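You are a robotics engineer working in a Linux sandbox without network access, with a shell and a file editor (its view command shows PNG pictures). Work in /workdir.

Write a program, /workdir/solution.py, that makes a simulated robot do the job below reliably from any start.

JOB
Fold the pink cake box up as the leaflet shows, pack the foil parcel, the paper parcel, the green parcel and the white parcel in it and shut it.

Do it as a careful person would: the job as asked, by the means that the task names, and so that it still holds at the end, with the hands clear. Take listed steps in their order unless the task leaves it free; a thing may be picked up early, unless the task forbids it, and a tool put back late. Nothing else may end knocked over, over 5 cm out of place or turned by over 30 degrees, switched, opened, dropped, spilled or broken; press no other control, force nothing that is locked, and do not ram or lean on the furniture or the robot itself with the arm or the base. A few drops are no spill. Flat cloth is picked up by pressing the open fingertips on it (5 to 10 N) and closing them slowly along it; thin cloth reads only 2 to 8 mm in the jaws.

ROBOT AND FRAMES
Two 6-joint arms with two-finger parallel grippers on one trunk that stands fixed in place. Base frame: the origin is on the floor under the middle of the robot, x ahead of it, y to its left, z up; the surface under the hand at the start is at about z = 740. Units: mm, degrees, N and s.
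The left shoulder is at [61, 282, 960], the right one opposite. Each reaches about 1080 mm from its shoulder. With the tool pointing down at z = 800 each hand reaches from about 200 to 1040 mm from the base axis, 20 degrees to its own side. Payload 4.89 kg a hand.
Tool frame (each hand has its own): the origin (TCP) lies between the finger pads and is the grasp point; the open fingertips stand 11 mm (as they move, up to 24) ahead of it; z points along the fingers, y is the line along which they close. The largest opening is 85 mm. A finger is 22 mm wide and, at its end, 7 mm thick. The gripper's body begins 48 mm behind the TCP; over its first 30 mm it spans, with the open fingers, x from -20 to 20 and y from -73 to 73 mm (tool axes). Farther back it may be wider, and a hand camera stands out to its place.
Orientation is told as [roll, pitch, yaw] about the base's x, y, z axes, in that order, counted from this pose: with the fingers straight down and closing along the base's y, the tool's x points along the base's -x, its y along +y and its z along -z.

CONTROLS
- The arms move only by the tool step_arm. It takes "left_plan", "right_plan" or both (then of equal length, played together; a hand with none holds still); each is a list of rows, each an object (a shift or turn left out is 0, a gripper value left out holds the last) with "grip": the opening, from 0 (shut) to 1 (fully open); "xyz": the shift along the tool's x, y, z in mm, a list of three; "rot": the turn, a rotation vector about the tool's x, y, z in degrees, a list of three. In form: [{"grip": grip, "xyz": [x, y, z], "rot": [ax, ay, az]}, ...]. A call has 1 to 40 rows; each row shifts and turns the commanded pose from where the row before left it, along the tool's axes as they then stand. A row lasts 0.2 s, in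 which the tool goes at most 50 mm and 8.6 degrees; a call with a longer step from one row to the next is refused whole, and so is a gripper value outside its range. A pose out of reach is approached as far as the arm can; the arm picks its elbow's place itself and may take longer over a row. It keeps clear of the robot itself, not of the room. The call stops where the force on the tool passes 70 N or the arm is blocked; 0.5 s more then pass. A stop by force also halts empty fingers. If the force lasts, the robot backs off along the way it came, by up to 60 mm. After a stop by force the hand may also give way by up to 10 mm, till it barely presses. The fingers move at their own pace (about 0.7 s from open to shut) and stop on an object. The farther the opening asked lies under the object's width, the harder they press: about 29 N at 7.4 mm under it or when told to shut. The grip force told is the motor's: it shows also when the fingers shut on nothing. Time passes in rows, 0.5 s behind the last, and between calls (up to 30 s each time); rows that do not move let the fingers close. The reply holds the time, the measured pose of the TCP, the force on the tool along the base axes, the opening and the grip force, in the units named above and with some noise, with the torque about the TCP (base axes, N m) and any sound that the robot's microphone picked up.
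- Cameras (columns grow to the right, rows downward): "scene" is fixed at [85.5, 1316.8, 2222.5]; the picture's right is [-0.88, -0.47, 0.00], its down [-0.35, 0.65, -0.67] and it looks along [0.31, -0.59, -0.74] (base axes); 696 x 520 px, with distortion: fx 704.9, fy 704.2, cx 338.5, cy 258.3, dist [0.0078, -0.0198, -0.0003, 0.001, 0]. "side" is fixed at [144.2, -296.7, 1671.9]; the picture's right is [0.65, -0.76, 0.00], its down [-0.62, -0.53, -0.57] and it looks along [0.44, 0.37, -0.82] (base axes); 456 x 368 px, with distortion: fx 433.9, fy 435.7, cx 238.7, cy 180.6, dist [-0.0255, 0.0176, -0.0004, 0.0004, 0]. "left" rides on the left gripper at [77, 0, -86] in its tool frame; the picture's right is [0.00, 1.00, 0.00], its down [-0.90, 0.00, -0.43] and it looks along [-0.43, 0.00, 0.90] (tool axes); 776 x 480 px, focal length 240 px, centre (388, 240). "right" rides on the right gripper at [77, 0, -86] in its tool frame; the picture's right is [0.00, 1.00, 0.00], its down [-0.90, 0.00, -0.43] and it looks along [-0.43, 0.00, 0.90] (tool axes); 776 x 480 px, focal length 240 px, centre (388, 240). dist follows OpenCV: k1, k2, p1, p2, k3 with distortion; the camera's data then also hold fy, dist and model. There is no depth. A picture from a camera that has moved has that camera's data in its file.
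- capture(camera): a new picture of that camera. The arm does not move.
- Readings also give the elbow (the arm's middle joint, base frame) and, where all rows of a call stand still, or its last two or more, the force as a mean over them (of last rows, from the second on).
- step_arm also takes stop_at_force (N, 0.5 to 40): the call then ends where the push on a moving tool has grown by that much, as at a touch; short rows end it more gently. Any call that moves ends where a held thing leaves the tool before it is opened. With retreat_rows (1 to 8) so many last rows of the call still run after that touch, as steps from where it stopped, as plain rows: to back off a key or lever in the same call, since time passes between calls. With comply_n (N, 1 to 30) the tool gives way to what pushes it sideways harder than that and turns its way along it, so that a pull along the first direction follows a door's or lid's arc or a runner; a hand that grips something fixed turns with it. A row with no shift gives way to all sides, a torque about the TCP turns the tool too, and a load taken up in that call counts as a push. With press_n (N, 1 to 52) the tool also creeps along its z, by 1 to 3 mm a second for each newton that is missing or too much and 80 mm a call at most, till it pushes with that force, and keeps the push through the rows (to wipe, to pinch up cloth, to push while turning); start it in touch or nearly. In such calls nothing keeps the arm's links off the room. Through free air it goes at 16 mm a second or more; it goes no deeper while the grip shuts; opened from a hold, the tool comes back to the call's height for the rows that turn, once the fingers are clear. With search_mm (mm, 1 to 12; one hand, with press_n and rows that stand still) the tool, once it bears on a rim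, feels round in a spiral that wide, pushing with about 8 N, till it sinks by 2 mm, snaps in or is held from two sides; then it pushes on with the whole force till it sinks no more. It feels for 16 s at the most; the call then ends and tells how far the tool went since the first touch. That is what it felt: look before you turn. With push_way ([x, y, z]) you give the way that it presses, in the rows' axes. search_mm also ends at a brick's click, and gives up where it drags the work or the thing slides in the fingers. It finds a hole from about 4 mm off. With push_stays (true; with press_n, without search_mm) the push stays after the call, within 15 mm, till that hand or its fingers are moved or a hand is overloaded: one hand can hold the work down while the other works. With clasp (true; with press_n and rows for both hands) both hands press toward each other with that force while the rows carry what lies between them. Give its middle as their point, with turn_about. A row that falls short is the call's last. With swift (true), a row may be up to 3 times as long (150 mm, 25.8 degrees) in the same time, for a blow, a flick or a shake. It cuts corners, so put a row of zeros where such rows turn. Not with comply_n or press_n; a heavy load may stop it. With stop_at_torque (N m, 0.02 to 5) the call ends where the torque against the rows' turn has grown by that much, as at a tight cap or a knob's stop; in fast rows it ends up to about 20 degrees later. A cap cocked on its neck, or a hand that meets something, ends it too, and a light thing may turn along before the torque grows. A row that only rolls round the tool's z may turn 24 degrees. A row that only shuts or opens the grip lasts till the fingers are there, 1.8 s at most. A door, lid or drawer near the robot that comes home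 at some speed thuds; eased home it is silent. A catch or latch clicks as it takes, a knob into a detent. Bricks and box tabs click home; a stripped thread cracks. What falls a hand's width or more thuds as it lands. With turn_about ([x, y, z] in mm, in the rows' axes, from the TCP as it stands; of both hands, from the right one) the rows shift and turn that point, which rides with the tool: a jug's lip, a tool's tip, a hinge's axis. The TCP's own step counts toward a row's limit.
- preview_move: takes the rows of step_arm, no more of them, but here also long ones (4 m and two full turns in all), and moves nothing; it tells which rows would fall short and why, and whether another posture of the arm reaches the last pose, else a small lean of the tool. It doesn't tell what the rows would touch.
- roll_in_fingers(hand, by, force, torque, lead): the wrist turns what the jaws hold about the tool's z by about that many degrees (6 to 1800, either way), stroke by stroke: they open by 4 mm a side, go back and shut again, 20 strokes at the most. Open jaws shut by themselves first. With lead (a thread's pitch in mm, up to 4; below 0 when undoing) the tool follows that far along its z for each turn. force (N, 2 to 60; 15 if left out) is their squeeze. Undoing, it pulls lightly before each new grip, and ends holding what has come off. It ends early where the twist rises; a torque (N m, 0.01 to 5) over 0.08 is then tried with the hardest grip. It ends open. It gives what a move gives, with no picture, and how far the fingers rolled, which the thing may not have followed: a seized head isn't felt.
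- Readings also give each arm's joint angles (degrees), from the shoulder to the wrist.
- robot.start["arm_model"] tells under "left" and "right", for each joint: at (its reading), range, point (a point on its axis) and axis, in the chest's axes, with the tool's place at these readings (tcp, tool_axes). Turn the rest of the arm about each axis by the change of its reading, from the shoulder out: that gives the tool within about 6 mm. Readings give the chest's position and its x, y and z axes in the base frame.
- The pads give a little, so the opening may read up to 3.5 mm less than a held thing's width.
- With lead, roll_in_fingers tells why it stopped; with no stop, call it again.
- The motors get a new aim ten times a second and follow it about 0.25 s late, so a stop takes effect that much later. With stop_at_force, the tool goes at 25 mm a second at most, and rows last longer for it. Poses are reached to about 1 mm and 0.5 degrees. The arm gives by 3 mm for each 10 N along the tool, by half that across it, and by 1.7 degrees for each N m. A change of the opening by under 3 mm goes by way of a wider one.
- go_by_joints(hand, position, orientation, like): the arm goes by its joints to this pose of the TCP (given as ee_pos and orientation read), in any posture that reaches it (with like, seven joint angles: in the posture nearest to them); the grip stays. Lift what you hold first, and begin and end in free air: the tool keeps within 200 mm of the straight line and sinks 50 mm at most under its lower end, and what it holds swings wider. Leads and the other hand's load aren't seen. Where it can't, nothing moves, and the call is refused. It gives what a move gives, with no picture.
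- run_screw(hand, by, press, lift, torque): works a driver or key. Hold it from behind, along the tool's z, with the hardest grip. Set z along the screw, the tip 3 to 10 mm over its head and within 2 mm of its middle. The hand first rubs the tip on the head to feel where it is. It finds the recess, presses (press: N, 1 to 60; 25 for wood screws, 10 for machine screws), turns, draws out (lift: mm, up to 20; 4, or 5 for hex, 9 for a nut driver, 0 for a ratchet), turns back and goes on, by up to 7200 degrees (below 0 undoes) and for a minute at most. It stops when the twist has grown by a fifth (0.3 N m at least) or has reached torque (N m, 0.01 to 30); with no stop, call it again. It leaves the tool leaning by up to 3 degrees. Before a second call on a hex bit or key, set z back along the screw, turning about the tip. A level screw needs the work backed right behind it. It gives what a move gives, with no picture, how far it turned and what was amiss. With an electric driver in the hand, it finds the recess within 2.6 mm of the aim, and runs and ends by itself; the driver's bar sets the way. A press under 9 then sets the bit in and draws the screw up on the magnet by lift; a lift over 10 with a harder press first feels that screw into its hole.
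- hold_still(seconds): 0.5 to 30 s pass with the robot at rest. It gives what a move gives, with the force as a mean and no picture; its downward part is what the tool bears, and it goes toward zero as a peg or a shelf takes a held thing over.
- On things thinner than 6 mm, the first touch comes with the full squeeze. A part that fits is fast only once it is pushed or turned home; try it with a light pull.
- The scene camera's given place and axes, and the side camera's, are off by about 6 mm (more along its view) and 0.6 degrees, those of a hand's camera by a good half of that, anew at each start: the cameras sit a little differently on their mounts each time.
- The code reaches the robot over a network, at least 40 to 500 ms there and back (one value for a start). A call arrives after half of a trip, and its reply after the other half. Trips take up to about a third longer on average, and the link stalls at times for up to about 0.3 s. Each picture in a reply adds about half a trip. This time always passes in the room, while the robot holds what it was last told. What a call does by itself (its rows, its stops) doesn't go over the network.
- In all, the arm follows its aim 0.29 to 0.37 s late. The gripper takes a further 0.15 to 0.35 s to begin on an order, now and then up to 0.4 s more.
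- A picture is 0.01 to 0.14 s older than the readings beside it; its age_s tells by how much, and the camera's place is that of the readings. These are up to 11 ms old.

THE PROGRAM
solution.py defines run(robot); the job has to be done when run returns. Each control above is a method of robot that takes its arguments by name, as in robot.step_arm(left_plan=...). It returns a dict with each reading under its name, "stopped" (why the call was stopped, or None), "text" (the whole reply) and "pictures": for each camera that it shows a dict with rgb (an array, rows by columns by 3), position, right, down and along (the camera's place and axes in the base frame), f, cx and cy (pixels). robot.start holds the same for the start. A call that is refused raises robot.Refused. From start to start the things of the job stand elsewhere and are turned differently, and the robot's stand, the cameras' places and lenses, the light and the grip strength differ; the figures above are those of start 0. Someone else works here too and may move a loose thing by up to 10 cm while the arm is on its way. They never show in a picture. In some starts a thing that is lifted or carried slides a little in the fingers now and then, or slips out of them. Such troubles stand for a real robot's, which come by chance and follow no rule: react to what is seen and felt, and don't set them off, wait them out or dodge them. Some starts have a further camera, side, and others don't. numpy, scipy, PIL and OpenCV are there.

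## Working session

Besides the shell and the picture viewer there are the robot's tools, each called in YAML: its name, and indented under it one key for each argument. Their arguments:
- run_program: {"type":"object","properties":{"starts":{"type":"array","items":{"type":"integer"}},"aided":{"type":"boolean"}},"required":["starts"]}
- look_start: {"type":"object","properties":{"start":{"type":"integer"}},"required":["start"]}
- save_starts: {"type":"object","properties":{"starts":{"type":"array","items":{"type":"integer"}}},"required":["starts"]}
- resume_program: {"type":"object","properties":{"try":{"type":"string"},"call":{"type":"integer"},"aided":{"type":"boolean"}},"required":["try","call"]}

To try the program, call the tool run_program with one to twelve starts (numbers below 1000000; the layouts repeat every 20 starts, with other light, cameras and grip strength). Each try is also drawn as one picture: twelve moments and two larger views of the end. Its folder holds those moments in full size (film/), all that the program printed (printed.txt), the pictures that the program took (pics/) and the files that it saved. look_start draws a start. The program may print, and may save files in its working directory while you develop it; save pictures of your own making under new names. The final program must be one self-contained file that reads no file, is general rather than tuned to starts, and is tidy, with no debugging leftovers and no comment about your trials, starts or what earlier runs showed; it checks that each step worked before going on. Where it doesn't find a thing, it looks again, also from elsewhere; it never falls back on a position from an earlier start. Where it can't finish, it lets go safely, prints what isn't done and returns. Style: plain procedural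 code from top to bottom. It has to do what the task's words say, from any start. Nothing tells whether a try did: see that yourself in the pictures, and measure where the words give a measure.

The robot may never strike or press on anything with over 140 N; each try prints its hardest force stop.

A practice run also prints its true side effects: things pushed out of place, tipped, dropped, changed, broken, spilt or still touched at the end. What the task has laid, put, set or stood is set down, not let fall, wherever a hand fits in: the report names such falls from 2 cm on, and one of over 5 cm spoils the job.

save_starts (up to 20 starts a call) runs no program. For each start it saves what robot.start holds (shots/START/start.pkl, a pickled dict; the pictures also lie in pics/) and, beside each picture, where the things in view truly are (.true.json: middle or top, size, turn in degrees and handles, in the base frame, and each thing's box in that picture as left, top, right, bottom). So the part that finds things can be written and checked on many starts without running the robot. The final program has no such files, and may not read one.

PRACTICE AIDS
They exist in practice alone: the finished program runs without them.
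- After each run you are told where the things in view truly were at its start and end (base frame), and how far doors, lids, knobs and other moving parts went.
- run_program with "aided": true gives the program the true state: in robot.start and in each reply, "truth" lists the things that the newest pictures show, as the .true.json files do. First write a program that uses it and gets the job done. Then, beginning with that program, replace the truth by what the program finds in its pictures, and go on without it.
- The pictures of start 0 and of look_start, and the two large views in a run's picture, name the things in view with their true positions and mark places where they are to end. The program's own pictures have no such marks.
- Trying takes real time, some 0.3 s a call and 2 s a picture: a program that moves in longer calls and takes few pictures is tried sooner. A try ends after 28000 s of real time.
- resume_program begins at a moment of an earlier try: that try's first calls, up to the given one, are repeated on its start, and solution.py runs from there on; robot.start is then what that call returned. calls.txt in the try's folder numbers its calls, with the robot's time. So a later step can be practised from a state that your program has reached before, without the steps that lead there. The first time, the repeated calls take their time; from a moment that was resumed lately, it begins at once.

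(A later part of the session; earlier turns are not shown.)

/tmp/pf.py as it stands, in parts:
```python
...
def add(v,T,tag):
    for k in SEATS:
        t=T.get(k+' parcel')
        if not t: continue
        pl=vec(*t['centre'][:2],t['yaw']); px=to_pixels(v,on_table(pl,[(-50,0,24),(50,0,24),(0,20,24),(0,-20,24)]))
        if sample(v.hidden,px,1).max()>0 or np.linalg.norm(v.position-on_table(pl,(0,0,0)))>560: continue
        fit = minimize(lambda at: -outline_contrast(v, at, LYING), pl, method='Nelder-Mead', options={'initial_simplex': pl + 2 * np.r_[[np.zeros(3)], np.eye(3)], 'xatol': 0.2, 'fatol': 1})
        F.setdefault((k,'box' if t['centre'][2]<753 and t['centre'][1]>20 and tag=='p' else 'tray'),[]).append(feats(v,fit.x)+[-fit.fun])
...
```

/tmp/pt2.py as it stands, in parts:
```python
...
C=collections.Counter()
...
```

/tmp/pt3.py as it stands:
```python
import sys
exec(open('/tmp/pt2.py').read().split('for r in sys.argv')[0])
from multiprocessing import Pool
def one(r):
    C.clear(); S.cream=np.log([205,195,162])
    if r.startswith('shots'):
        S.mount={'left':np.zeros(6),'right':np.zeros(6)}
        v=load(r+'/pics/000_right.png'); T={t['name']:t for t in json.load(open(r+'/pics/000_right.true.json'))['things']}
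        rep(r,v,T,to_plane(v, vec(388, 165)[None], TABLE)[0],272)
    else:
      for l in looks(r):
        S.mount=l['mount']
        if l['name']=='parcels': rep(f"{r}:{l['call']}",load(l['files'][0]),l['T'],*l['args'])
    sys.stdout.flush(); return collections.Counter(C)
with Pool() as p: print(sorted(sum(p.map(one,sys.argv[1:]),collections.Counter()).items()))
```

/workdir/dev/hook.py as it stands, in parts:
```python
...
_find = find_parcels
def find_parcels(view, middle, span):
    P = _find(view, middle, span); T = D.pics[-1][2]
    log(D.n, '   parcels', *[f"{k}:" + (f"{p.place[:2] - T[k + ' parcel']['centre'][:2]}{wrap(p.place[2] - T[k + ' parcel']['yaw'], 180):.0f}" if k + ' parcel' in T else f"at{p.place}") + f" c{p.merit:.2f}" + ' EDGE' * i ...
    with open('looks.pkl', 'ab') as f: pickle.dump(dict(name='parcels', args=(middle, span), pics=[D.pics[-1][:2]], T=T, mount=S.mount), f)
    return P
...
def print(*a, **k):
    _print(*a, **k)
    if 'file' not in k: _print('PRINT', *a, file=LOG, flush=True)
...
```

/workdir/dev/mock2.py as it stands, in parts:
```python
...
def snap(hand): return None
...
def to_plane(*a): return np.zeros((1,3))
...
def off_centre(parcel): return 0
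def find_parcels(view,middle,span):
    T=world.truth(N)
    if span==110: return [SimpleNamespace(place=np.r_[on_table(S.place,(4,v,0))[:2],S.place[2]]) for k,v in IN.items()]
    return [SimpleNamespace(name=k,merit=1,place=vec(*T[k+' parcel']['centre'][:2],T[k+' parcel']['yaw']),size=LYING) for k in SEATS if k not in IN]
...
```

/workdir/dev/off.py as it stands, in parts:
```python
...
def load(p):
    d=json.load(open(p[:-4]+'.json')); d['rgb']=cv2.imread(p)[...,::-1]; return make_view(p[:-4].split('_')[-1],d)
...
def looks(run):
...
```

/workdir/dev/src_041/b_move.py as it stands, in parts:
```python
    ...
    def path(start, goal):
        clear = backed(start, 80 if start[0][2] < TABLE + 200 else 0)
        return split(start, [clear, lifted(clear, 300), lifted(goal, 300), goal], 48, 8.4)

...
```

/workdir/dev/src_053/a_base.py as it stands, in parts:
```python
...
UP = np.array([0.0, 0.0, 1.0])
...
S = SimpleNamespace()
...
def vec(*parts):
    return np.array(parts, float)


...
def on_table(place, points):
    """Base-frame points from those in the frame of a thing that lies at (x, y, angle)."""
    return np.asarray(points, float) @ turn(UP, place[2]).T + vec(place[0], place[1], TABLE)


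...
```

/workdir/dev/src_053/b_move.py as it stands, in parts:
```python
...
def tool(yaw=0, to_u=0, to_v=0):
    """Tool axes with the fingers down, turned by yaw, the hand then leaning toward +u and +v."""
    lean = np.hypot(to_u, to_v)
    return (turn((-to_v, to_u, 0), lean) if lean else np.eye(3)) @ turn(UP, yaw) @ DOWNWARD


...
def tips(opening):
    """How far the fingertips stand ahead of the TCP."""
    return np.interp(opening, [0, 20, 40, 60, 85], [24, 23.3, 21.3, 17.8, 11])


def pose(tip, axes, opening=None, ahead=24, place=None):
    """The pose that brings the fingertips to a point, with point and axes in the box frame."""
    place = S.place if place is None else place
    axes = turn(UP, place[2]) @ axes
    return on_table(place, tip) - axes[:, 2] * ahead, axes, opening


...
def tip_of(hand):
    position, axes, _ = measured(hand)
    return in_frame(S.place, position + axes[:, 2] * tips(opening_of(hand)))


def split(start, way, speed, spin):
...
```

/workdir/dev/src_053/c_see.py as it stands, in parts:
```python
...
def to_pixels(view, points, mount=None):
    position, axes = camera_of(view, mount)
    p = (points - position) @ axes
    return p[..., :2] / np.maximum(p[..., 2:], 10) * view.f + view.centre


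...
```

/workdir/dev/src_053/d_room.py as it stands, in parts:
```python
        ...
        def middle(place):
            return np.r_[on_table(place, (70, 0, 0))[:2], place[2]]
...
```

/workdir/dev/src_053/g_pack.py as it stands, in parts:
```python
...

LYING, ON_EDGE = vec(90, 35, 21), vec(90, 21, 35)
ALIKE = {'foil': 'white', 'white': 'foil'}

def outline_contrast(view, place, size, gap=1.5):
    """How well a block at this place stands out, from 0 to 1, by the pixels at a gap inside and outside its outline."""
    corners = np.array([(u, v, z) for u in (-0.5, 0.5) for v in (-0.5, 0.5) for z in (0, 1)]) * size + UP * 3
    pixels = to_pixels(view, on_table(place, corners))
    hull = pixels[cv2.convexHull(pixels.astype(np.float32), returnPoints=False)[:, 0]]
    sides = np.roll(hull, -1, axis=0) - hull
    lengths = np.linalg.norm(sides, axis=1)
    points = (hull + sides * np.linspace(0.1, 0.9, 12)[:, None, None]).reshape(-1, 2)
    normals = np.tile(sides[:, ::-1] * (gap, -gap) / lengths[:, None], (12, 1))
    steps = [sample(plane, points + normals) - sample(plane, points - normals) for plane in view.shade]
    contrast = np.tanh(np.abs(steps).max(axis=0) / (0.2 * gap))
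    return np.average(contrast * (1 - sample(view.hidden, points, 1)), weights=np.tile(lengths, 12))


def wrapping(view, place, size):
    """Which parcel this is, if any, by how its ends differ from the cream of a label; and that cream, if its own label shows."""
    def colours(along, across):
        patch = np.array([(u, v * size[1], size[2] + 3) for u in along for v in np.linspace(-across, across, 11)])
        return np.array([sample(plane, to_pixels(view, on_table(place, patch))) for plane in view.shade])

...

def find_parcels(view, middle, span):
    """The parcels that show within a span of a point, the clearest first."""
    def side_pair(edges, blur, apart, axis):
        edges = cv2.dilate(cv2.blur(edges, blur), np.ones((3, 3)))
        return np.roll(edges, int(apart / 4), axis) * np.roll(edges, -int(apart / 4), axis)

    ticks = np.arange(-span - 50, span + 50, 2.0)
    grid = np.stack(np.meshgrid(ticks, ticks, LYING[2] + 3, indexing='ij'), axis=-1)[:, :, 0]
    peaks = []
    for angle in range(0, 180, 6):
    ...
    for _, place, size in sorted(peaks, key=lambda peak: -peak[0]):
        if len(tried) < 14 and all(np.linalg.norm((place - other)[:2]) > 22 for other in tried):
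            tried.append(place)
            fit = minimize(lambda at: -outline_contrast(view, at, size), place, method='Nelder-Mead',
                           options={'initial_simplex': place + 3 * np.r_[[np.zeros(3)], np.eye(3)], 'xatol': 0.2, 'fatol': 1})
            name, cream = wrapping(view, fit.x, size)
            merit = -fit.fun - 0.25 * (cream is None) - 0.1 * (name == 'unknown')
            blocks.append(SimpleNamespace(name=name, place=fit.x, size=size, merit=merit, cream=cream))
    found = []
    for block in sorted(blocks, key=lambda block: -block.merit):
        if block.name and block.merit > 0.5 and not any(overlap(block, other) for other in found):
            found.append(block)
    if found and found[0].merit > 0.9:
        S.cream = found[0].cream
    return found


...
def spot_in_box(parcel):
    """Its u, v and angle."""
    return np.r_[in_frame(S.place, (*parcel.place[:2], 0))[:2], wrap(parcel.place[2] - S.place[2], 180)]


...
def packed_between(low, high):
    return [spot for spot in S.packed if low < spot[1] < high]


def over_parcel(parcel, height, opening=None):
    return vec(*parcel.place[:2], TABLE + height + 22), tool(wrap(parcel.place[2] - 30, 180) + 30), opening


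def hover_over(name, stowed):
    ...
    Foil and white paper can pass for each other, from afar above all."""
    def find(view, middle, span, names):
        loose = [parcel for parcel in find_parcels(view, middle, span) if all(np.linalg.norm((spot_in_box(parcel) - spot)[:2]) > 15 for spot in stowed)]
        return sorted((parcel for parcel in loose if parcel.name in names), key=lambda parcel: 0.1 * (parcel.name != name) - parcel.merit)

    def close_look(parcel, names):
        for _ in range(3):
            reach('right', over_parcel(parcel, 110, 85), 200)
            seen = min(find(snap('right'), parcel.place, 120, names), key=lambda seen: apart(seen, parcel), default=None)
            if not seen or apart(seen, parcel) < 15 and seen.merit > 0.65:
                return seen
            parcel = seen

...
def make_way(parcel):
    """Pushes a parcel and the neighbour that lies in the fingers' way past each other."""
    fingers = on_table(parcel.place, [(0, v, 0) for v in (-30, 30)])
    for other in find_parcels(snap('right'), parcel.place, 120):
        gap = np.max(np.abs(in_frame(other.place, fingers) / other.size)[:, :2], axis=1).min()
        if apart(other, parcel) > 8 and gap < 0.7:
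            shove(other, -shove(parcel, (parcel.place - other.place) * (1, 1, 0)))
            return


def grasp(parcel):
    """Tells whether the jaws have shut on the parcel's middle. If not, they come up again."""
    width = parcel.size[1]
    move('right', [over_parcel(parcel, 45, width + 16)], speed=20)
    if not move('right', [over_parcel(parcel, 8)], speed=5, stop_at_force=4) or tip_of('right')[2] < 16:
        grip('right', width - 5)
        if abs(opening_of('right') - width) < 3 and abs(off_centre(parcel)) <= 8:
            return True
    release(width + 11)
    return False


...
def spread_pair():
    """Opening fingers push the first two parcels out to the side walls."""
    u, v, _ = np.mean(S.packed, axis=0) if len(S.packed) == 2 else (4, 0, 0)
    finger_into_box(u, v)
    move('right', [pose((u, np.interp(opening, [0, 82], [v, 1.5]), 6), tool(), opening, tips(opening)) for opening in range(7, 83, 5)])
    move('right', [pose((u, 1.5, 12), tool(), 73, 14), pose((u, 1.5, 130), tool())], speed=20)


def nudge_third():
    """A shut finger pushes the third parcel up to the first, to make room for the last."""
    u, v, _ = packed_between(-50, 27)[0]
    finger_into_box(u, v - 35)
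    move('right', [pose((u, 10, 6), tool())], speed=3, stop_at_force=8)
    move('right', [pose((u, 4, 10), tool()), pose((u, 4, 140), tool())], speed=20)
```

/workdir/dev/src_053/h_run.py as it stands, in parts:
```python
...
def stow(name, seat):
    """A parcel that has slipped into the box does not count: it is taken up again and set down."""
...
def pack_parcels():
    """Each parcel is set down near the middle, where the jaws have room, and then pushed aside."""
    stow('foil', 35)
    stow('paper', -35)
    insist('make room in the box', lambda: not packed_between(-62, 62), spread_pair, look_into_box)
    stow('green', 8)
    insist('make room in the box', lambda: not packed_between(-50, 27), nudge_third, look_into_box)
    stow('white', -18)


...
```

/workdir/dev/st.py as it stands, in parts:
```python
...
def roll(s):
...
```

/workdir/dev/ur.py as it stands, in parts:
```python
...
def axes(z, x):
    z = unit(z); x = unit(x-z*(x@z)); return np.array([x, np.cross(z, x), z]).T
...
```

```bash
cd /workdir; python3 - <<'E'
import re
def sub(f,a,b):
    s=open(f).read(); assert s.count(a)==1,(a,s.count(a)); open(f,'w').write(s.replace(a,b))
g='src/g_pack.py'; h='src/h_run.py'
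sub(g,"Opening fingers push the first two parcels out to the side walls.","Opening fingers push the first two parcels out toward the side walls, leaving room there for the lid's wings.")
sub(g,"np.interp(opening, [0, 82], [v, 1.5]), 6), tool(), opening, tips(opening)) for opening in range(7, 83, 5)]","np.interp(opening, [0, 77], [v, 1.5]), 6), tool(), opening, tips(opening)) for opening in range(7, 78, 5)]")
sub(g,"tool(), 73, 14), pose((u, 1.5, 130)","tool(), 68, 15), pose((u, 1.5, 130)")
sub(g,"packed_between(-50, 27)[0]","packed_between(-50, 30)[0]")
sub(g,"[pose((u, 10, 6), tool())]","[pose((u, 7.5, 6), tool())]")
sub(g,"[pose((u, 4, 10), tool()), pose((u, 4, 140), tool())]","[pose((u, 2, 10), tool()), pose((u, 2, 140), tool())]")
sub(h,"packed_between(-50, 27)","packed_between(-50, 30)")
sub(h,"stow('white', -18)","stow('white', -16)")
E
python3 - <<'E'
from PIL import Image, ImageDraw
import glob,os
im=Image.new('RGB',(1552,960))
k=0
for r in ('054_start114','054_start117','053_start111'):
    p=sorted(glob.glob(f'/workdir/runs/{r}/pics/*.png'),key=lambda f:int(os.path.basename(f).split('_')[0]))
    print(r,[os.path.basename(f)[:-4] for f in p[-46:]])
p=sorted(glob.glob(f'/workdir/runs/054_start114/pics/*.png'),key=lambda f:int(os.path.basename(f).split('_')[0]))[-36:-20]
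for k,f in enumerate(p):
    x=Image.open(f).convert('RGB').resize((388,240)); ImageDraw.Draw(x).text((3,3),os.path.basename(f),fill='yellow'); im.paste(x,(k%4*388,k//4*240))
im.save('/tmp/a.png')
E
```

```text
054_start114 ['336_left', '338_right', '355_left', '357_right', '374_left', '376_right', '392_left', '394_right', '397_right', '399_right', '403_right', '412_left', '414_right', '417_right', '419_right', '421_right', '425_right', '430_left', '432_right', '435_right', '438_right', '440_right', '444_right', '452_left', '454_right', '457_right', '465_left', '467_right', '470_right', '472_right', '474_right', '478_right', '486_left', '488_right', '491_right', '499_left', '501_right', '504_right', '506_right', '508_right', '512_right', '520_left', '522_right', '526_right', '558_left', '560_right']
054_start117 ['354_left', '356_right', '374_left', '376_right', '392_left', '394_right', '397_right', '399_right', '401_right', '403_right', '407_right', '416_left', '418_right', '421_right', '423_right', '425_right', '429_right', '437_left', '439_right', '443_right', '450_left', '452_right', '455_right', '457_right', '459_right', '463_right', '467_left', '469_right', '473_right', '475_right', '477_right', '481_right', '489_left', '491_right', '494_right', '502_left', '504_right', '507_right', '509_right', '511_right', '515_right', '523_left', '525_right', '528_right', '561_left', '563_right']
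053_start111 ['348_left', '350_right', '367_left', '369_right', '385_left', '387_right', '391_right', '393_right', '397_right', '405_left', '407_right', '410_right', '412_right', '414_right', '421_right', '423_right', '427_right', '435_left', '437_right', '440_right', '448_left', '450_right', '453_right', '455_right', '457_right', '461_right', '469_left', '471_right', '475_right', '482_left', '484_right', '487_right', '489_right', '491_right', '495_right', '499_left', '501_right', '505_right', '507_right', '509_right', '513_right', '521_left', '523_right', '526_right', '557_left', '559_right']
```

View /tmp/a.png

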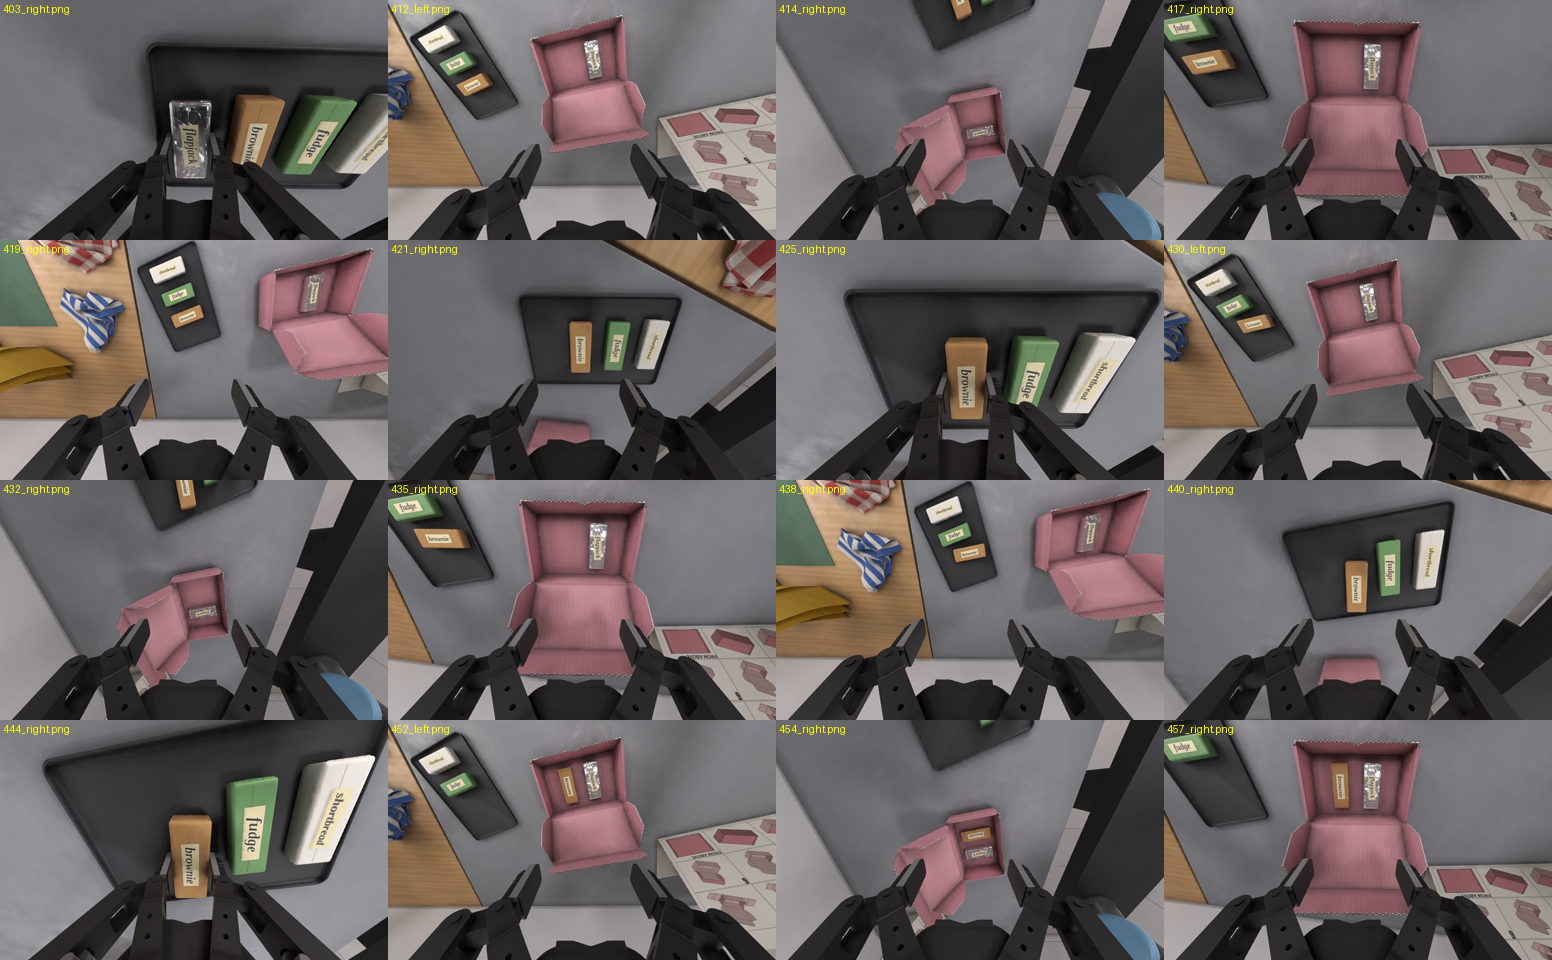

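```bash
cd /workdir; cat dev/crowd.py; cat /tmp/pt2.py; sed -n '/CASE 62/,$p' runs/052_start66/log.txt | grep -E "parcels" | cut -c1-200 | head -8; sed -n '/CASE 45/,$p' runs/052_start71/log.txt | grep -E "parcels" | cut -c1-200 | head -5;  sed -n '/CASE 62/,$p' runs/052_start67/log.txt | cut -c1-200 | head -14
```

```text
def fold_end_walls():
    S.packed=[]; k=int(abs(S.place[0])+abs(S.place[1]))
    def truth(): 
        snap('right'); T=D.pics[-1][2]; return {n[:-7]:t for n,t in T.items() if 'parcel' in n}
    def show(tag):
        T=truth(); log(tag, *[f"{n[0]}{in_frame(first.place,t['centre']).round().astype(int)}{wrap(t['yaw']-first.place[2],180):.0f}/{t.get('tilt')}" for n,t in T.items()], 'tray', D.T['serving tray']['centre'])
    for trial,(side,along,yaw) in enumerate(CASES[k%3::3]):
        name='paper'
        home=hover_over(name,[]); T=truth()
        if trial==0: first=home; g0=hover_over('green',[]); home=hover_over(name,[]); way=unit((g0.place-home.place)*(1,1,0)); al=lengthwise(home)
        try:
            if not grasp(home): home=take(name,[])
            there=SimpleNamespace(place=first.place+way*side+al*along+vec(0,0,yaw),size=home.size)
            move('right',[over_parcel(home,70),over_parcel(there,70)],speed=15); grip('right',60); move('right',[over_parcel(there,130,85)])
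            show(f'CASE {side} {along} {yaw} dropped')
            p=take(name,[]); log('TAKEN')
            move('right',[over_parcel(p,70),over_parcel(first,70),over_parcel(first,30)],speed=15); lower_to(over_parcel(first,0)); release(p.size[1]); show('back')
            p=take('green',[]); move('right',[over_parcel(p,60),over_parcel(g0,60),over_parcel(g0,30)],speed=15); lower_to(over_parcel(g0,0)); release(p.size[1]); show('reset')
        except Trouble as t:
            log('FAILED',t); let_go(); show('left'); break
    raise SystemExit
CASES=[(20,0,0),(22,8,8),(18,-10,-10),(33,0,0),(62,5,0),(45,5,35),(45,0,0),(36,15,0),(40,-20,10)]
import sys
exec(open('/workdir/dev/off.py').read())
import collections
C=collections.Counter()
def rep(tag,v,T,middle,span):
    PP=find_parcels(v,middle,span); used=set()
    for p in PP:
        d={k:np.linalg.norm(p.place[:2]-T[k+' parcel']['centre'][:2]) for k in ("foil","paper","green","white") if k+' parcel' in T}
        k=min(d,key=d.get) if d else None
        if k is None or d[k]>9: print(tag,span,'FALSE',p.name,p.place.round(),round(p.merit,2),k and round(d[k]))
        else:
            used.add(k); C[span,'ok' if k==p.name else k+'>'+p.name]+=1
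    for k in ("foil","paper","green","white"):
        t=T.get(k+' parcel')
        if t and k not in used:
            pl=vec(*t['centre'][:2],t['yaw']); px=to_pixels(v,on_table(pl,[(-50,0,24),(50,0,24),(0,20,24),(0,-20,24)]))
            if sample(v.hidden,px,1).max()==0 and np.linalg.norm(pl[:2]-middle[:2])<span-10: print(tag,span,'MISS',k)
for r in sys.argv[1:]:
    for l in looks(r):
        S.mount=l['mount']
        if l['name']=='parcels': rep(f"{r}:{l['call']}",load(l['files'][0]),l['T'],*l['args'])
        if l['name']=='survey': rep(r+':s',load(l['files'][0]),l['T'],vec(580,-150),271)
print(sorted(C.items()))
94    parcels white:[0.7 0.5]-0 c1.00 foil:[-1.2  1.6]-1 c0.94 paper:[ 5.9 -1.9]-0 c0.93
96    parcels white:[-0.4  2.1]0 c0.88 foil:[3.4 3.6]-8 c0.84
98    parcels white:[-0.6  0.7]0 c1.00 foil:[-0.2 -0.6]-3 c0.85 paper:[-0.5 -1.8]0 c0.74
100    parcels white:[137.6 132.2]-4 c0.85 white:[-0.4 -1.3]4 c0.75
108    parcels
110    parcels white:[0.1 0.1]1 c1.00 paper:[12.3 -0.1]-0 c0.94 white:[131.7 127.4]3 c0.90 unknown:at[ 528.8 -449.5   24.2] c0.57
112    parcels white:[135.3 130.3]2 c0.95 white:[1.6 0.2]0 c0.94
114    parcels white:[0.7 0.5]-1 c0.99 foil:[-0.2  1. ]0 c0.99 paper:[3.5 4.1]4 c0.60
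94    parcels foil:[0.6 1. ]-0 c0.99 white:[ 1.1 -2.1]-0 c0.99 paper:[ 2.3 -2.8]1 c0.87
96    parcels white:[0.8 0.8]-1 c0.98 unknown:at[ 549.3 -187.    -8.6] c0.65 foil:[0.1 0.3]-2 c0.63
98    parcels white:[-0.2 -0.9]-1 c1.00 foil:[-0.2 -1.6]-1 c0.89 paper:[-0.8  4.6]-0 c0.88 unknown:at[ 467.2 -358.6   16.9] c0.53
100    parcels white:[1.  0.5]-1 c0.97 foil:[0.1 0.2]-2 c0.62 unknown:at[ 548.7 -169.8   24.2] c0.54
102    parcels foil:[-340.9  233.8]26 c0.55
CASE 62 5 0 dropped f[-2 62 14]1/0 p[ 11 -63  34]1/0 g[ 10 -62  14]-0/0 w[   7 -124   14]-2/0 tray [556.0, -123.0, 745.0]
94    parcels white:[ 0.6 -0.9]1 c1.00 foil:[0.6 1.9]1 c0.99 paper:[3.9 0.1]-0 c0.86 unknown:at[ 620.5 -396.9   62.6] c0.66
95 r[-395   57  120] F[-1  0  0] 
96    parcels white:[0.1 0.3]-0 c0.90 foil:[ 0.8 -2.3]1 c0.87 unknown:at[ 565.8 -153.7   -1.6] c0.58 foil:[ -39.6 -210.8]-6 c0.50
98    parcels white:[-0.5  0.3]1 c1.00 foil:[0.2 2.4]-2 c0.87 paper:[1.7 5.6]-0 c0.86 unknown:at[ 399.  -345.   100.5] c0.63
99 r[-389   57  121] F[ 0 -1  0] 
100    parcels white:[0.4 0.4]1 c0.89 foil:[ 1.2 -2.2]1 c0.87 unknown:at[ 583.1 -156.4   -1.4] c0.53
101 l[429  65 349] F[0 0 1] right hand out of reach, approached as far as the arm can: row 17 (row 17: joint 3 at its end (1 is at the shoulder); short by 15.0 mm and 3.0 degrees) 
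103 r[-20 -49 301] F[-1  1  1] right hand out of reach, approached as far as the arm can: row 2 (row 2: joint 3 at its end (1 is at the shoulder); short by 32.0 mm and 6.0 degrees) 
107 r[-29 -57 302] F[0 0 0] right hand out of reach, approached as far as the arm can: row 4 (row 4: joint 3 at its end (1 is at the shoulder); short by 28.0 mm and 2.0 degrees) 
111 r[-30 -58 303] F[0 0 0] right hand out of reach, approached as far as the arm can: row 4 (row 4: joint 3 at its end (1 is at the shoulder); short by 28.0 mm and 1.0 degrees) 
FAILED the arms are blocked
left f[-2 62 14]1/0 p[ 11 -63  34]1/0 g[ 10 -62  14]-0/0 w[   7 -124   14]-2/0 tray [556.0, -123.0, 745.0]
STOPPED
```

```bash
cd /workdir; python3 /tmp/pt3.py $(cd runs; ls -d 044_start2* 045_start4* 045_start5*) > /tmp/before.txt 2>&1; tail -1 /tmp/before.txt; python3 - <<'E'
def sub(f,a,b):
    s=open(f).read(); assert s.count(a)==1,(a,s.count(a)); open(f,'w').write(s.replace(a,b))
g='src/g_pack.py'
sub(g,"LYING, ON_EDGE = vec(90, 35, 21), vec(90, 21, 35)\n","# A parcel's length and width, and the heights of its bottom and top. One that has slipped may stand on edge or lie on another.\nLYING, ON_EDGE, ON_TOP = vec(90, 35, 3, 24), vec(90, 21, 3, 38), vec(90, 35, 24, 45)\n")
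sub(g,"corners = np.array([(u, v, z) for u in (-0.5, 0.5) for v in (-0.5, 0.5) for z in (0, 1)]) * size + UP * 3","corners = [(u * size[0], v * size[1], z) for u in (-0.5, 0.5) for v in (-0.5, 0.5) for z in size[2:]]")
sub(g,"size[2] + 3) for u in along","size[3]) for u in along")
s=open(g).read()
a=s.index("def find_parcels"); b=s.index("    found = []\n")
s=s[:a]+'''def block_guesses(view, middle, span, size):
    """Where within a span of a point four edges show that would fit a block's top: (how well, place)."""
    def side_pair(edges, blur, apart, axis):
        edges = cv2.dilate(cv2.blur(edges, blur), np.ones((3, 3)))
        return np.roll(edges, int(apart / 4), axis) * np.roll(edges, -int(apart / 4), axis)

    ticks = np.arange(-span - 50, span + 50, 2.0)
    grid = np.stack(np.meshgrid(ticks, ticks, size[3], indexing='ij'), axis=-1)[:, :, 0]
    guesses = []
    for angle in range(0, 180, 6):
        points = on_table((*middle[:2], angle), grid)
        pixels = to_pixels(view, points).astype(np.float32)
        shown = cv2.remap(view.hidden, pixels, None, cv2.INTER_NEAREST, borderValue=1) == 0
        top = np.array([cv2.remap(plane, pixels, None, cv2.INTER_LINEAR) for plane in view.shade])
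        ends, flanks = (np.tanh(np.abs(change).max(axis=0) / 0.12) * shown for change in np.gradient(top, axis=(1, 2)))
        fit = (side_pair(flanks, (1, 40), size[1], 1) * side_pair(ends, (int(size[1] * 0.4), 1), size[0], 0)) ** 0.25
        best = (fit > 0.5) & (fit == cv2.dilate(fit, np.ones((11, 11)))) & (np.linalg.norm(grid[..., :2], axis=2) < span)
        guesses += [(fit[i, j], vec(*points[i, j, :2], angle)) for i, j in np.argwhere(best)]
    return guesses


def fit_blocks(view, middle, span, sizes):
    """The likeliest guesses for blocks of these sizes, each drawn onto its outline."""
    guesses = [(fit - 0.1 * (size is ON_EDGE), place, size) for size in sizes for fit, place in block_guesses(view, middle, span, size)]
    tried, blocks = [], []
    for _, place, size in sorted(guesses, key=lambda guess: -guess[0]):
        if len(tried) < 14 and all(np.linalg.norm((place - other)[:2]) > 22 for other in tried):
            tried.append(place)
            fit = minimize(lambda at: -outline_contrast(view, at, size), place, method='Nelder-Mead',
                           options={'initial_simplex': place + 3 * np.r_[[np.zeros(3)], np.eye(3)], 'xatol': 0.2, 'fatol': 1})
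            name, cream = wrapping(view, fit.x, size)
            merit = -fit.fun - 0.25 * (cream is None) - 0.1 * (name == 'unknown') - 0.1 * (size is ON_TOP)
            blocks.append(SimpleNamespace(name=name, place=fit.x, size=size, merit=merit, cream=cream))
    return blocks


def find_parcels(view, middle, span, close=False):
    """The parcels that show within a span of a point, the clearest first. Only a close picture tells one that lies on another."""
    blocks = fit_blocks(view, middle, span, [LYING, ON_EDGE]) + fit_blocks(view, middle, span, [ON_TOP] * close)
'''+s[b:]
open(g,'w').write(s)
sub(g,"TABLE + height + 22), tool(","TABLE + parcel.size[2] + height + 19), tool(")
sub(g,"    def find(view, middle, span, names):\n        loose = [parcel for parcel in find_parcels(view, middle, span) if all(np.linalg.norm((spot_in_box(parcel) - spot)[:2]) > 15 for spot in stowed)]\n",
"    def find(view, middle, span, names, close=False):\n        parcels = find_parcels(view, middle, span, close)\n        loose = [parcel for parcel in parcels if all(np.linalg.norm((spot_in_box(parcel) - spot)[:2]) > 15 for spot in stowed)]\n")
sub(g,"parcel.place, 120, names), key","parcel.place, 120, names, True), key")
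sub(g,"find_parcels(snap('right'), parcel.place, 120):","find_parcels(snap('right'), parcel.place, 120, True):")
sub(g,"/ other.size)[:, :2], axis=1)","/ other.size[:3])[:, :2], axis=1)")
sub(g,"or tip_of('right')[2] < 16:","or tip_of('right')[2] < parcel.size[2] + 13:")
sub('dev/hook.py',"def find_parcels(view, middle, span):\n    P = _find(view, middle, span)","def find_parcels(view, middle, span, close=False):\n    P = _find(view, middle, span, close)")
sub('dev/hook.py',"' EDGE' * int(p.size[1] < 30)","' EDGE' * int(p.size[1] < 30) + ' TOP' * int(p.size[2] > 10)")
sub('dev/mock2.py',"def find_parcels(view,middle,span):","def find_parcels(view,middle,span,close=False):")
sub('/tmp/pt2.py',"PP=find_parcels(v,middle,span); used=set()","PP=find_parcels(v,middle,span,span==120); used=set()")
sub('/tmp/pt2.py',"used.add(k); C[span,","used.add(k); C[span,'top' if p.size is ON_TOP else 'edge' if p.size is ON_EDGE else '',T[k+' parcel']['centre'][2]>765,")
E
time python3 /tmp/pt3.py $(cd runs; ls -d 044_start2* 045_start4* 045_start5*) > /tmp/after.txt 2>&1; tail -1 /tmp/after.txt; for f in before after; do for k in FALSE MISS; do echo $f $k $(grep -c " 120 $k" /tmp/$f.txt) $(grep -c " 270 $k" /tmp/$f.txt) $(grep -c " 110 $k" /tmp/$f.txt); done; done
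```

```text
[((110, 'foil>unknown'), 4), ((110, 'ok'), 180), ((110, 'white>foil'), 2), ((120, 'foil>unknown'), 1), ((120, 'green>unknown'), 1), ((120, 'ok'), 138), ((120, 'white>foil'), 7), ((270, 'foil>unknown'), 1), ((270, 'foil>white'), 4), ((270, 'ok'), 211)]
[((110, '', False, 'foil>unknown'), 4), ((110, '', False, 'ok'), 180), ((110, '', False, 'white>foil'), 2), ((120, '', False, 'foil>unknown'), 1), ((120, '', False, 'green>unknown'), 1), ((120, '', False, 'ok'), 136), ((120, '', False, 'white>foil'), 3), ((120, 'edge', False, 'ok'), 1), ((120, 'edge', False, 'white>foil'), 1), ((270, '', False, 'foil>unknown'), 1), ((270, '', False, 'foil>white'), 4), ((270, '', False, 'ok'), 211)]
before FALSE 4 26 0
before MISS 0 23 0
after FALSE 7 31 0
after MISS 0 23 0
real	1m21.781s
user	2m22.895s
sys	0m1.641s
```

```bash
cd /workdir; diff <(sort /tmp/before.txt | grep -v "^\[") <(sort /tmp/after.txt | grep -v "^\[") | grep "^[<>]" | cut -c1-120; cat > /tmp/st.py <<'E'
import sys
exec(open('/workdir/dev/off.py').read())
for r in sys.argv[1:]:
    fs=sorted(glob.glob(f'/workdir/runs/{r}/pics/*_right.png'),key=lambda p:int(p.split('/')[-1].split('_')[0]))
    S.mount=looks(r)[-1]['mount']
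    for f in fs[-10:]:
        v=load(f)
        if abs(v.position[2]-958)<8:
            mid=v.position+v.axes@vec(0,0,0); mid=to_plane(v,vec(388,260)[None],764)[0]
            print(r,f.split('/')[-1],[(p.name,p.place.round(),round(p.merit,2),p.size[2:]) for p in find_parcels(v,mid,120,True)])
E
python3 /tmp/st.py 052_start61 052_start66 052_start67 052_start71 | sed 's/array//g; s/np.float64//g' | cut -c1-260
```

```text
> 044_start21:453 270 FALSE unknown [ 585. -454.   72.] 0.71 542
< 044_start23:345 270 FALSE unknown [ 641. -408.   60.] 0.61 203
< 044_start24:333 270 FALSE unknown [ 460. -431.  104.] 0.55 271
> 044_start23:345 270 FALSE unknown [ 634. -405.   81.] 0.66 201
> 044_start24:323 270 FALSE unknown [ 524. -413.   88.] 0.54 212
> 044_start24:329 120 FALSE green [ 611. -204.   35.] 0.52 15
> 044_start24:331 270 FALSE foil [242.  96.   2.] 0.54 369
> 044_start24:333 270 FALSE unknown [ 479. -447.   97.] 0.62 267
> 044_start26:404 270 FALSE unknown [ 547. -377.    7.] 0.51 148
< 044_start27:323 270 FALSE unknown [ 665. -399.   26.] 0.69 212
> 045_start42:422 270 FALSE unknown [ 451. -400.  138.] 0.55 319
> 045_start48:333 120 FALSE foil [ 548. -249.  159.] 0.66 25
< 045_start52:320 270 FALSE unknown [ 459. -393.  102.] 0.57 338
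< 045_start52:340 270 FALSE unknown [ 460. -395.  101.] 0.57 339
< 045_start52:372 270 FALSE unknown [ 460. -393.  100.] 0.58 337
< 045_start52:372 270 FALSE unknown [ 638. -410.   57.] 0.53 290
> 045_start52:320 270 FALSE unknown [ 443. -363.   93.] 0.51 322
> 045_start52:320 270 FALSE unknown [ 643. -403.   44.] 0.53 243
> 045_start52:340 270 FALSE unknown [ 442. -363.   93.] 0.51 322
> 045_start52:372 270 FALSE unknown [ 631. -403.   76.] 0.67 285
< 045_start52:404 270 FALSE unknown [ 458. -391.  102.] 0.57 340
> 045_start52:404 270 FALSE unknown [ 442. -363.   93.] 0.51 322
> 045_start52:404 270 FALSE unknown [ 638. -407.   91.] 0.58 324
> 045_start54:348 120 FALSE green [ 526. -195.  109.] 0.63 13
> 045_start54:368 120 FALSE foil [ 466. -219.  109.] 0.64 10
< 045_start57:341 120 FALSE foil [ 412. -244.  126.] 0.59 36
052_start61 127_right.png [('paper', ([ 625., -127.,   94.]), (0.88), ([24., 45.])), ('white', ([ 566., -135.,   92.]), (0.87), ([ 3., 24.])), ('foil', ([ 739., -115.,   95.]), (0.62), ([24., 45.]))]
052_start61 132_right.png [('white', ([ 565., -137.,   95.]), (0.88), ([ 3., 24.])), ('paper', ([ 625., -127.,   95.]), (0.88), ([24., 45.]))]
052_start61 139_right.png [('white', ([ 566., -137.,   92.]), (0.89), ([ 3., 24.])), ('paper', ([ 626., -127.,   94.]), (0.88), ([24., 45.])), ('white', ([ 749., -114.,   97.]), (0.79), ([ 3., 24.]))]
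052_start61 143_right.png [('white', ([ 566., -137.,   92.]), (0.88), ([ 3., 24.])), ('paper', ([ 626., -127.,   95.]), (0.87), ([24., 45.])), ('foil', ([ 741., -115.,   92.]), (0.6), ([24., 45.]))]
052_start66 120_right.png [('white', ([ 578., -230.,  129.]), (0.91), ([ 3., 24.])), ('paper', ([ 622., -184.,  131.]), (0.9), ([24., 45.])), ('foil', ([ 710., -104.,  151.]), (0.57), ([ 3., 24.]))]
052_start66 125_right.png [('paper', ([ 622., -184.,  131.]), (0.9), ([24., 45.])), ('white', ([ 577., -228.,  129.]), (0.88), ([ 3., 24.])), ('foil', ([697., -97., 130.]), (0.7), ([24., 45.]))]
052_start66 139_right.png [('white', ([ 711., -100.,  131.]), (0.97), ([ 3., 24.])), ('white', ([ 579., -230.,  129.]), (0.94), ([ 3., 24.])), ('paper', ([ 623., -184.,  131.]), (0.9), ([24., 45.]))]
052_start66 143_right.png [('white', ([ 579., -229.,  129.]), (0.91), ([ 3., 24.])), ('paper', ([ 622., -184.,  131.]), (0.9), ([24., 45.])), ('foil', ([715., -97., 124.]), (0.83), ([ 3., 24.]))]
052_start67 105_right.png [('paper', ([555., -92.,  -2.]), (1.0), ([ 3., 24.])), ('foil', ([557., -30.,  -1.]), (0.98), ([ 3., 24.])), ('green', ([ 565., -153.,   -3.]), (0.83), ([ 3., 24.]))]
052_start67 106_right.png [('paper', ([555., -92.,  -2.]), (1.0), ([ 3., 24.])), ('foil', ([557., -30.,  -1.]), (0.98), ([ 3., 24.])), ('green', ([ 565., -154.,   -1.]), (0.78), ([ 3., 24.]))]
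052_start67 120_right.png [('white', ([ 559., -216.,  176.]), (0.91), ([ 3., 24.])), ('paper', ([ 563., -154.,   -2.]), (0.89), ([24., 45.])), ('unknown', ([579., -28.,  -0.]), (0.7), ([ 3., 38.]))]
052_start67 125_right.png [('foil', ([557., -23.,  -1.]), (0.94), ([ 3., 24.])), ('paper', ([ 563., -154.,   -1.]), (0.89), ([24., 45.])), ('white', ([ 561., -216.,  176.]), (0.88), ([ 3., 24.]))]
052_start71 120_right.png [('white', ([ 543., -248.,  168.]), (0.98), ([ 3., 24.])), ('paper', ([ 546., -171.,   24.]), (0.88), ([24., 45.])), ('foil', ([567., -64., 169.]), (0.63), ([ 3., 24.]))]
052_start71 124_right.png [('white', ([ 543., -248.,  167.]), (0.97), ([ 3., 24.])), ('paper', ([ 546., -171.,   24.]), (0.87), ([24., 45.])), ('foil', ([567., -64., 169.]), (0.62), ([ 3., 24.]))]
```

```bash
cd /workdir; python3 - <<'E'
s=open('dev/crowd.py').read()
s=s[:s.index('CASES=[')]+"CASES=[(62,5,0),(45,5,35),(90,0,0),(33,0,0),(42,0,0),(28,0,20),(40,-20,10),(36,15,0),(55,-25,-15)]\n"
open('dev/crowd.py','w').write(s)
E
./mk; cat dev/crowd.py >> solution.py; tail -22 dev/hook.py | cut -c1-200
```

```text
    if STOP is not None and D.k >= STOP: raise SystemExit
    state = {k: v for k, v in vars(S).items() if k not in ('robot', 'views')}; state['reply'] = {k: v for k, v in S.reply.items() if k not in ('pictures', 'truth', 'arm_model')}
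    with open('states.pkl', 'ab') as f: pickle.dump((D.k, D.n, what, state, D.T), f)
    off = [f"{np.linalg.norm(measured(h)[0] - S.aim[h][0]):.0f}mm{np.degrees(Rotation.from_matrix(measured(h)[1].T @ S.aim[h][1]).magnitude()):.1f}" for h in ('left', 'right')]
    log(f"#{D.k} call {D.n} t{time.time() - D.t0:.0f} s{S.reply['time']:.0f} {what}", *off)
    def acting(): log('  act'); act()
    _insist(what, is_done, acting, check)
_print = print
def print(*a, **k):
    _print(*a, **k)
    if 'file' not in k: _print('PRINT', *a, file=LOG, flush=True)
_run = run
def run(robot):
    global measured, survey
    spy = Spy(robot); jot(robot.start); log('BEGIN', time.strftime('%H:%M:%S'))
    if RESUME:
        state, D.T = pickle.loads(zlib.decompress(base64.b64decode(RESUME[1]))); spy.start = state['reply']
        def survey(): vars(S).update(state)
    try: _run(spy)
    except SystemExit: log('STOPPED')
    except Exception: log(traceback.format_exc()); raise
    log(f"end t{time.time() - D.t0:.0f}", ' '.join(f"{short(n)}={t['now']:.0f}" for n, t in sorted(D.T.items()) if 'now' in t))
```

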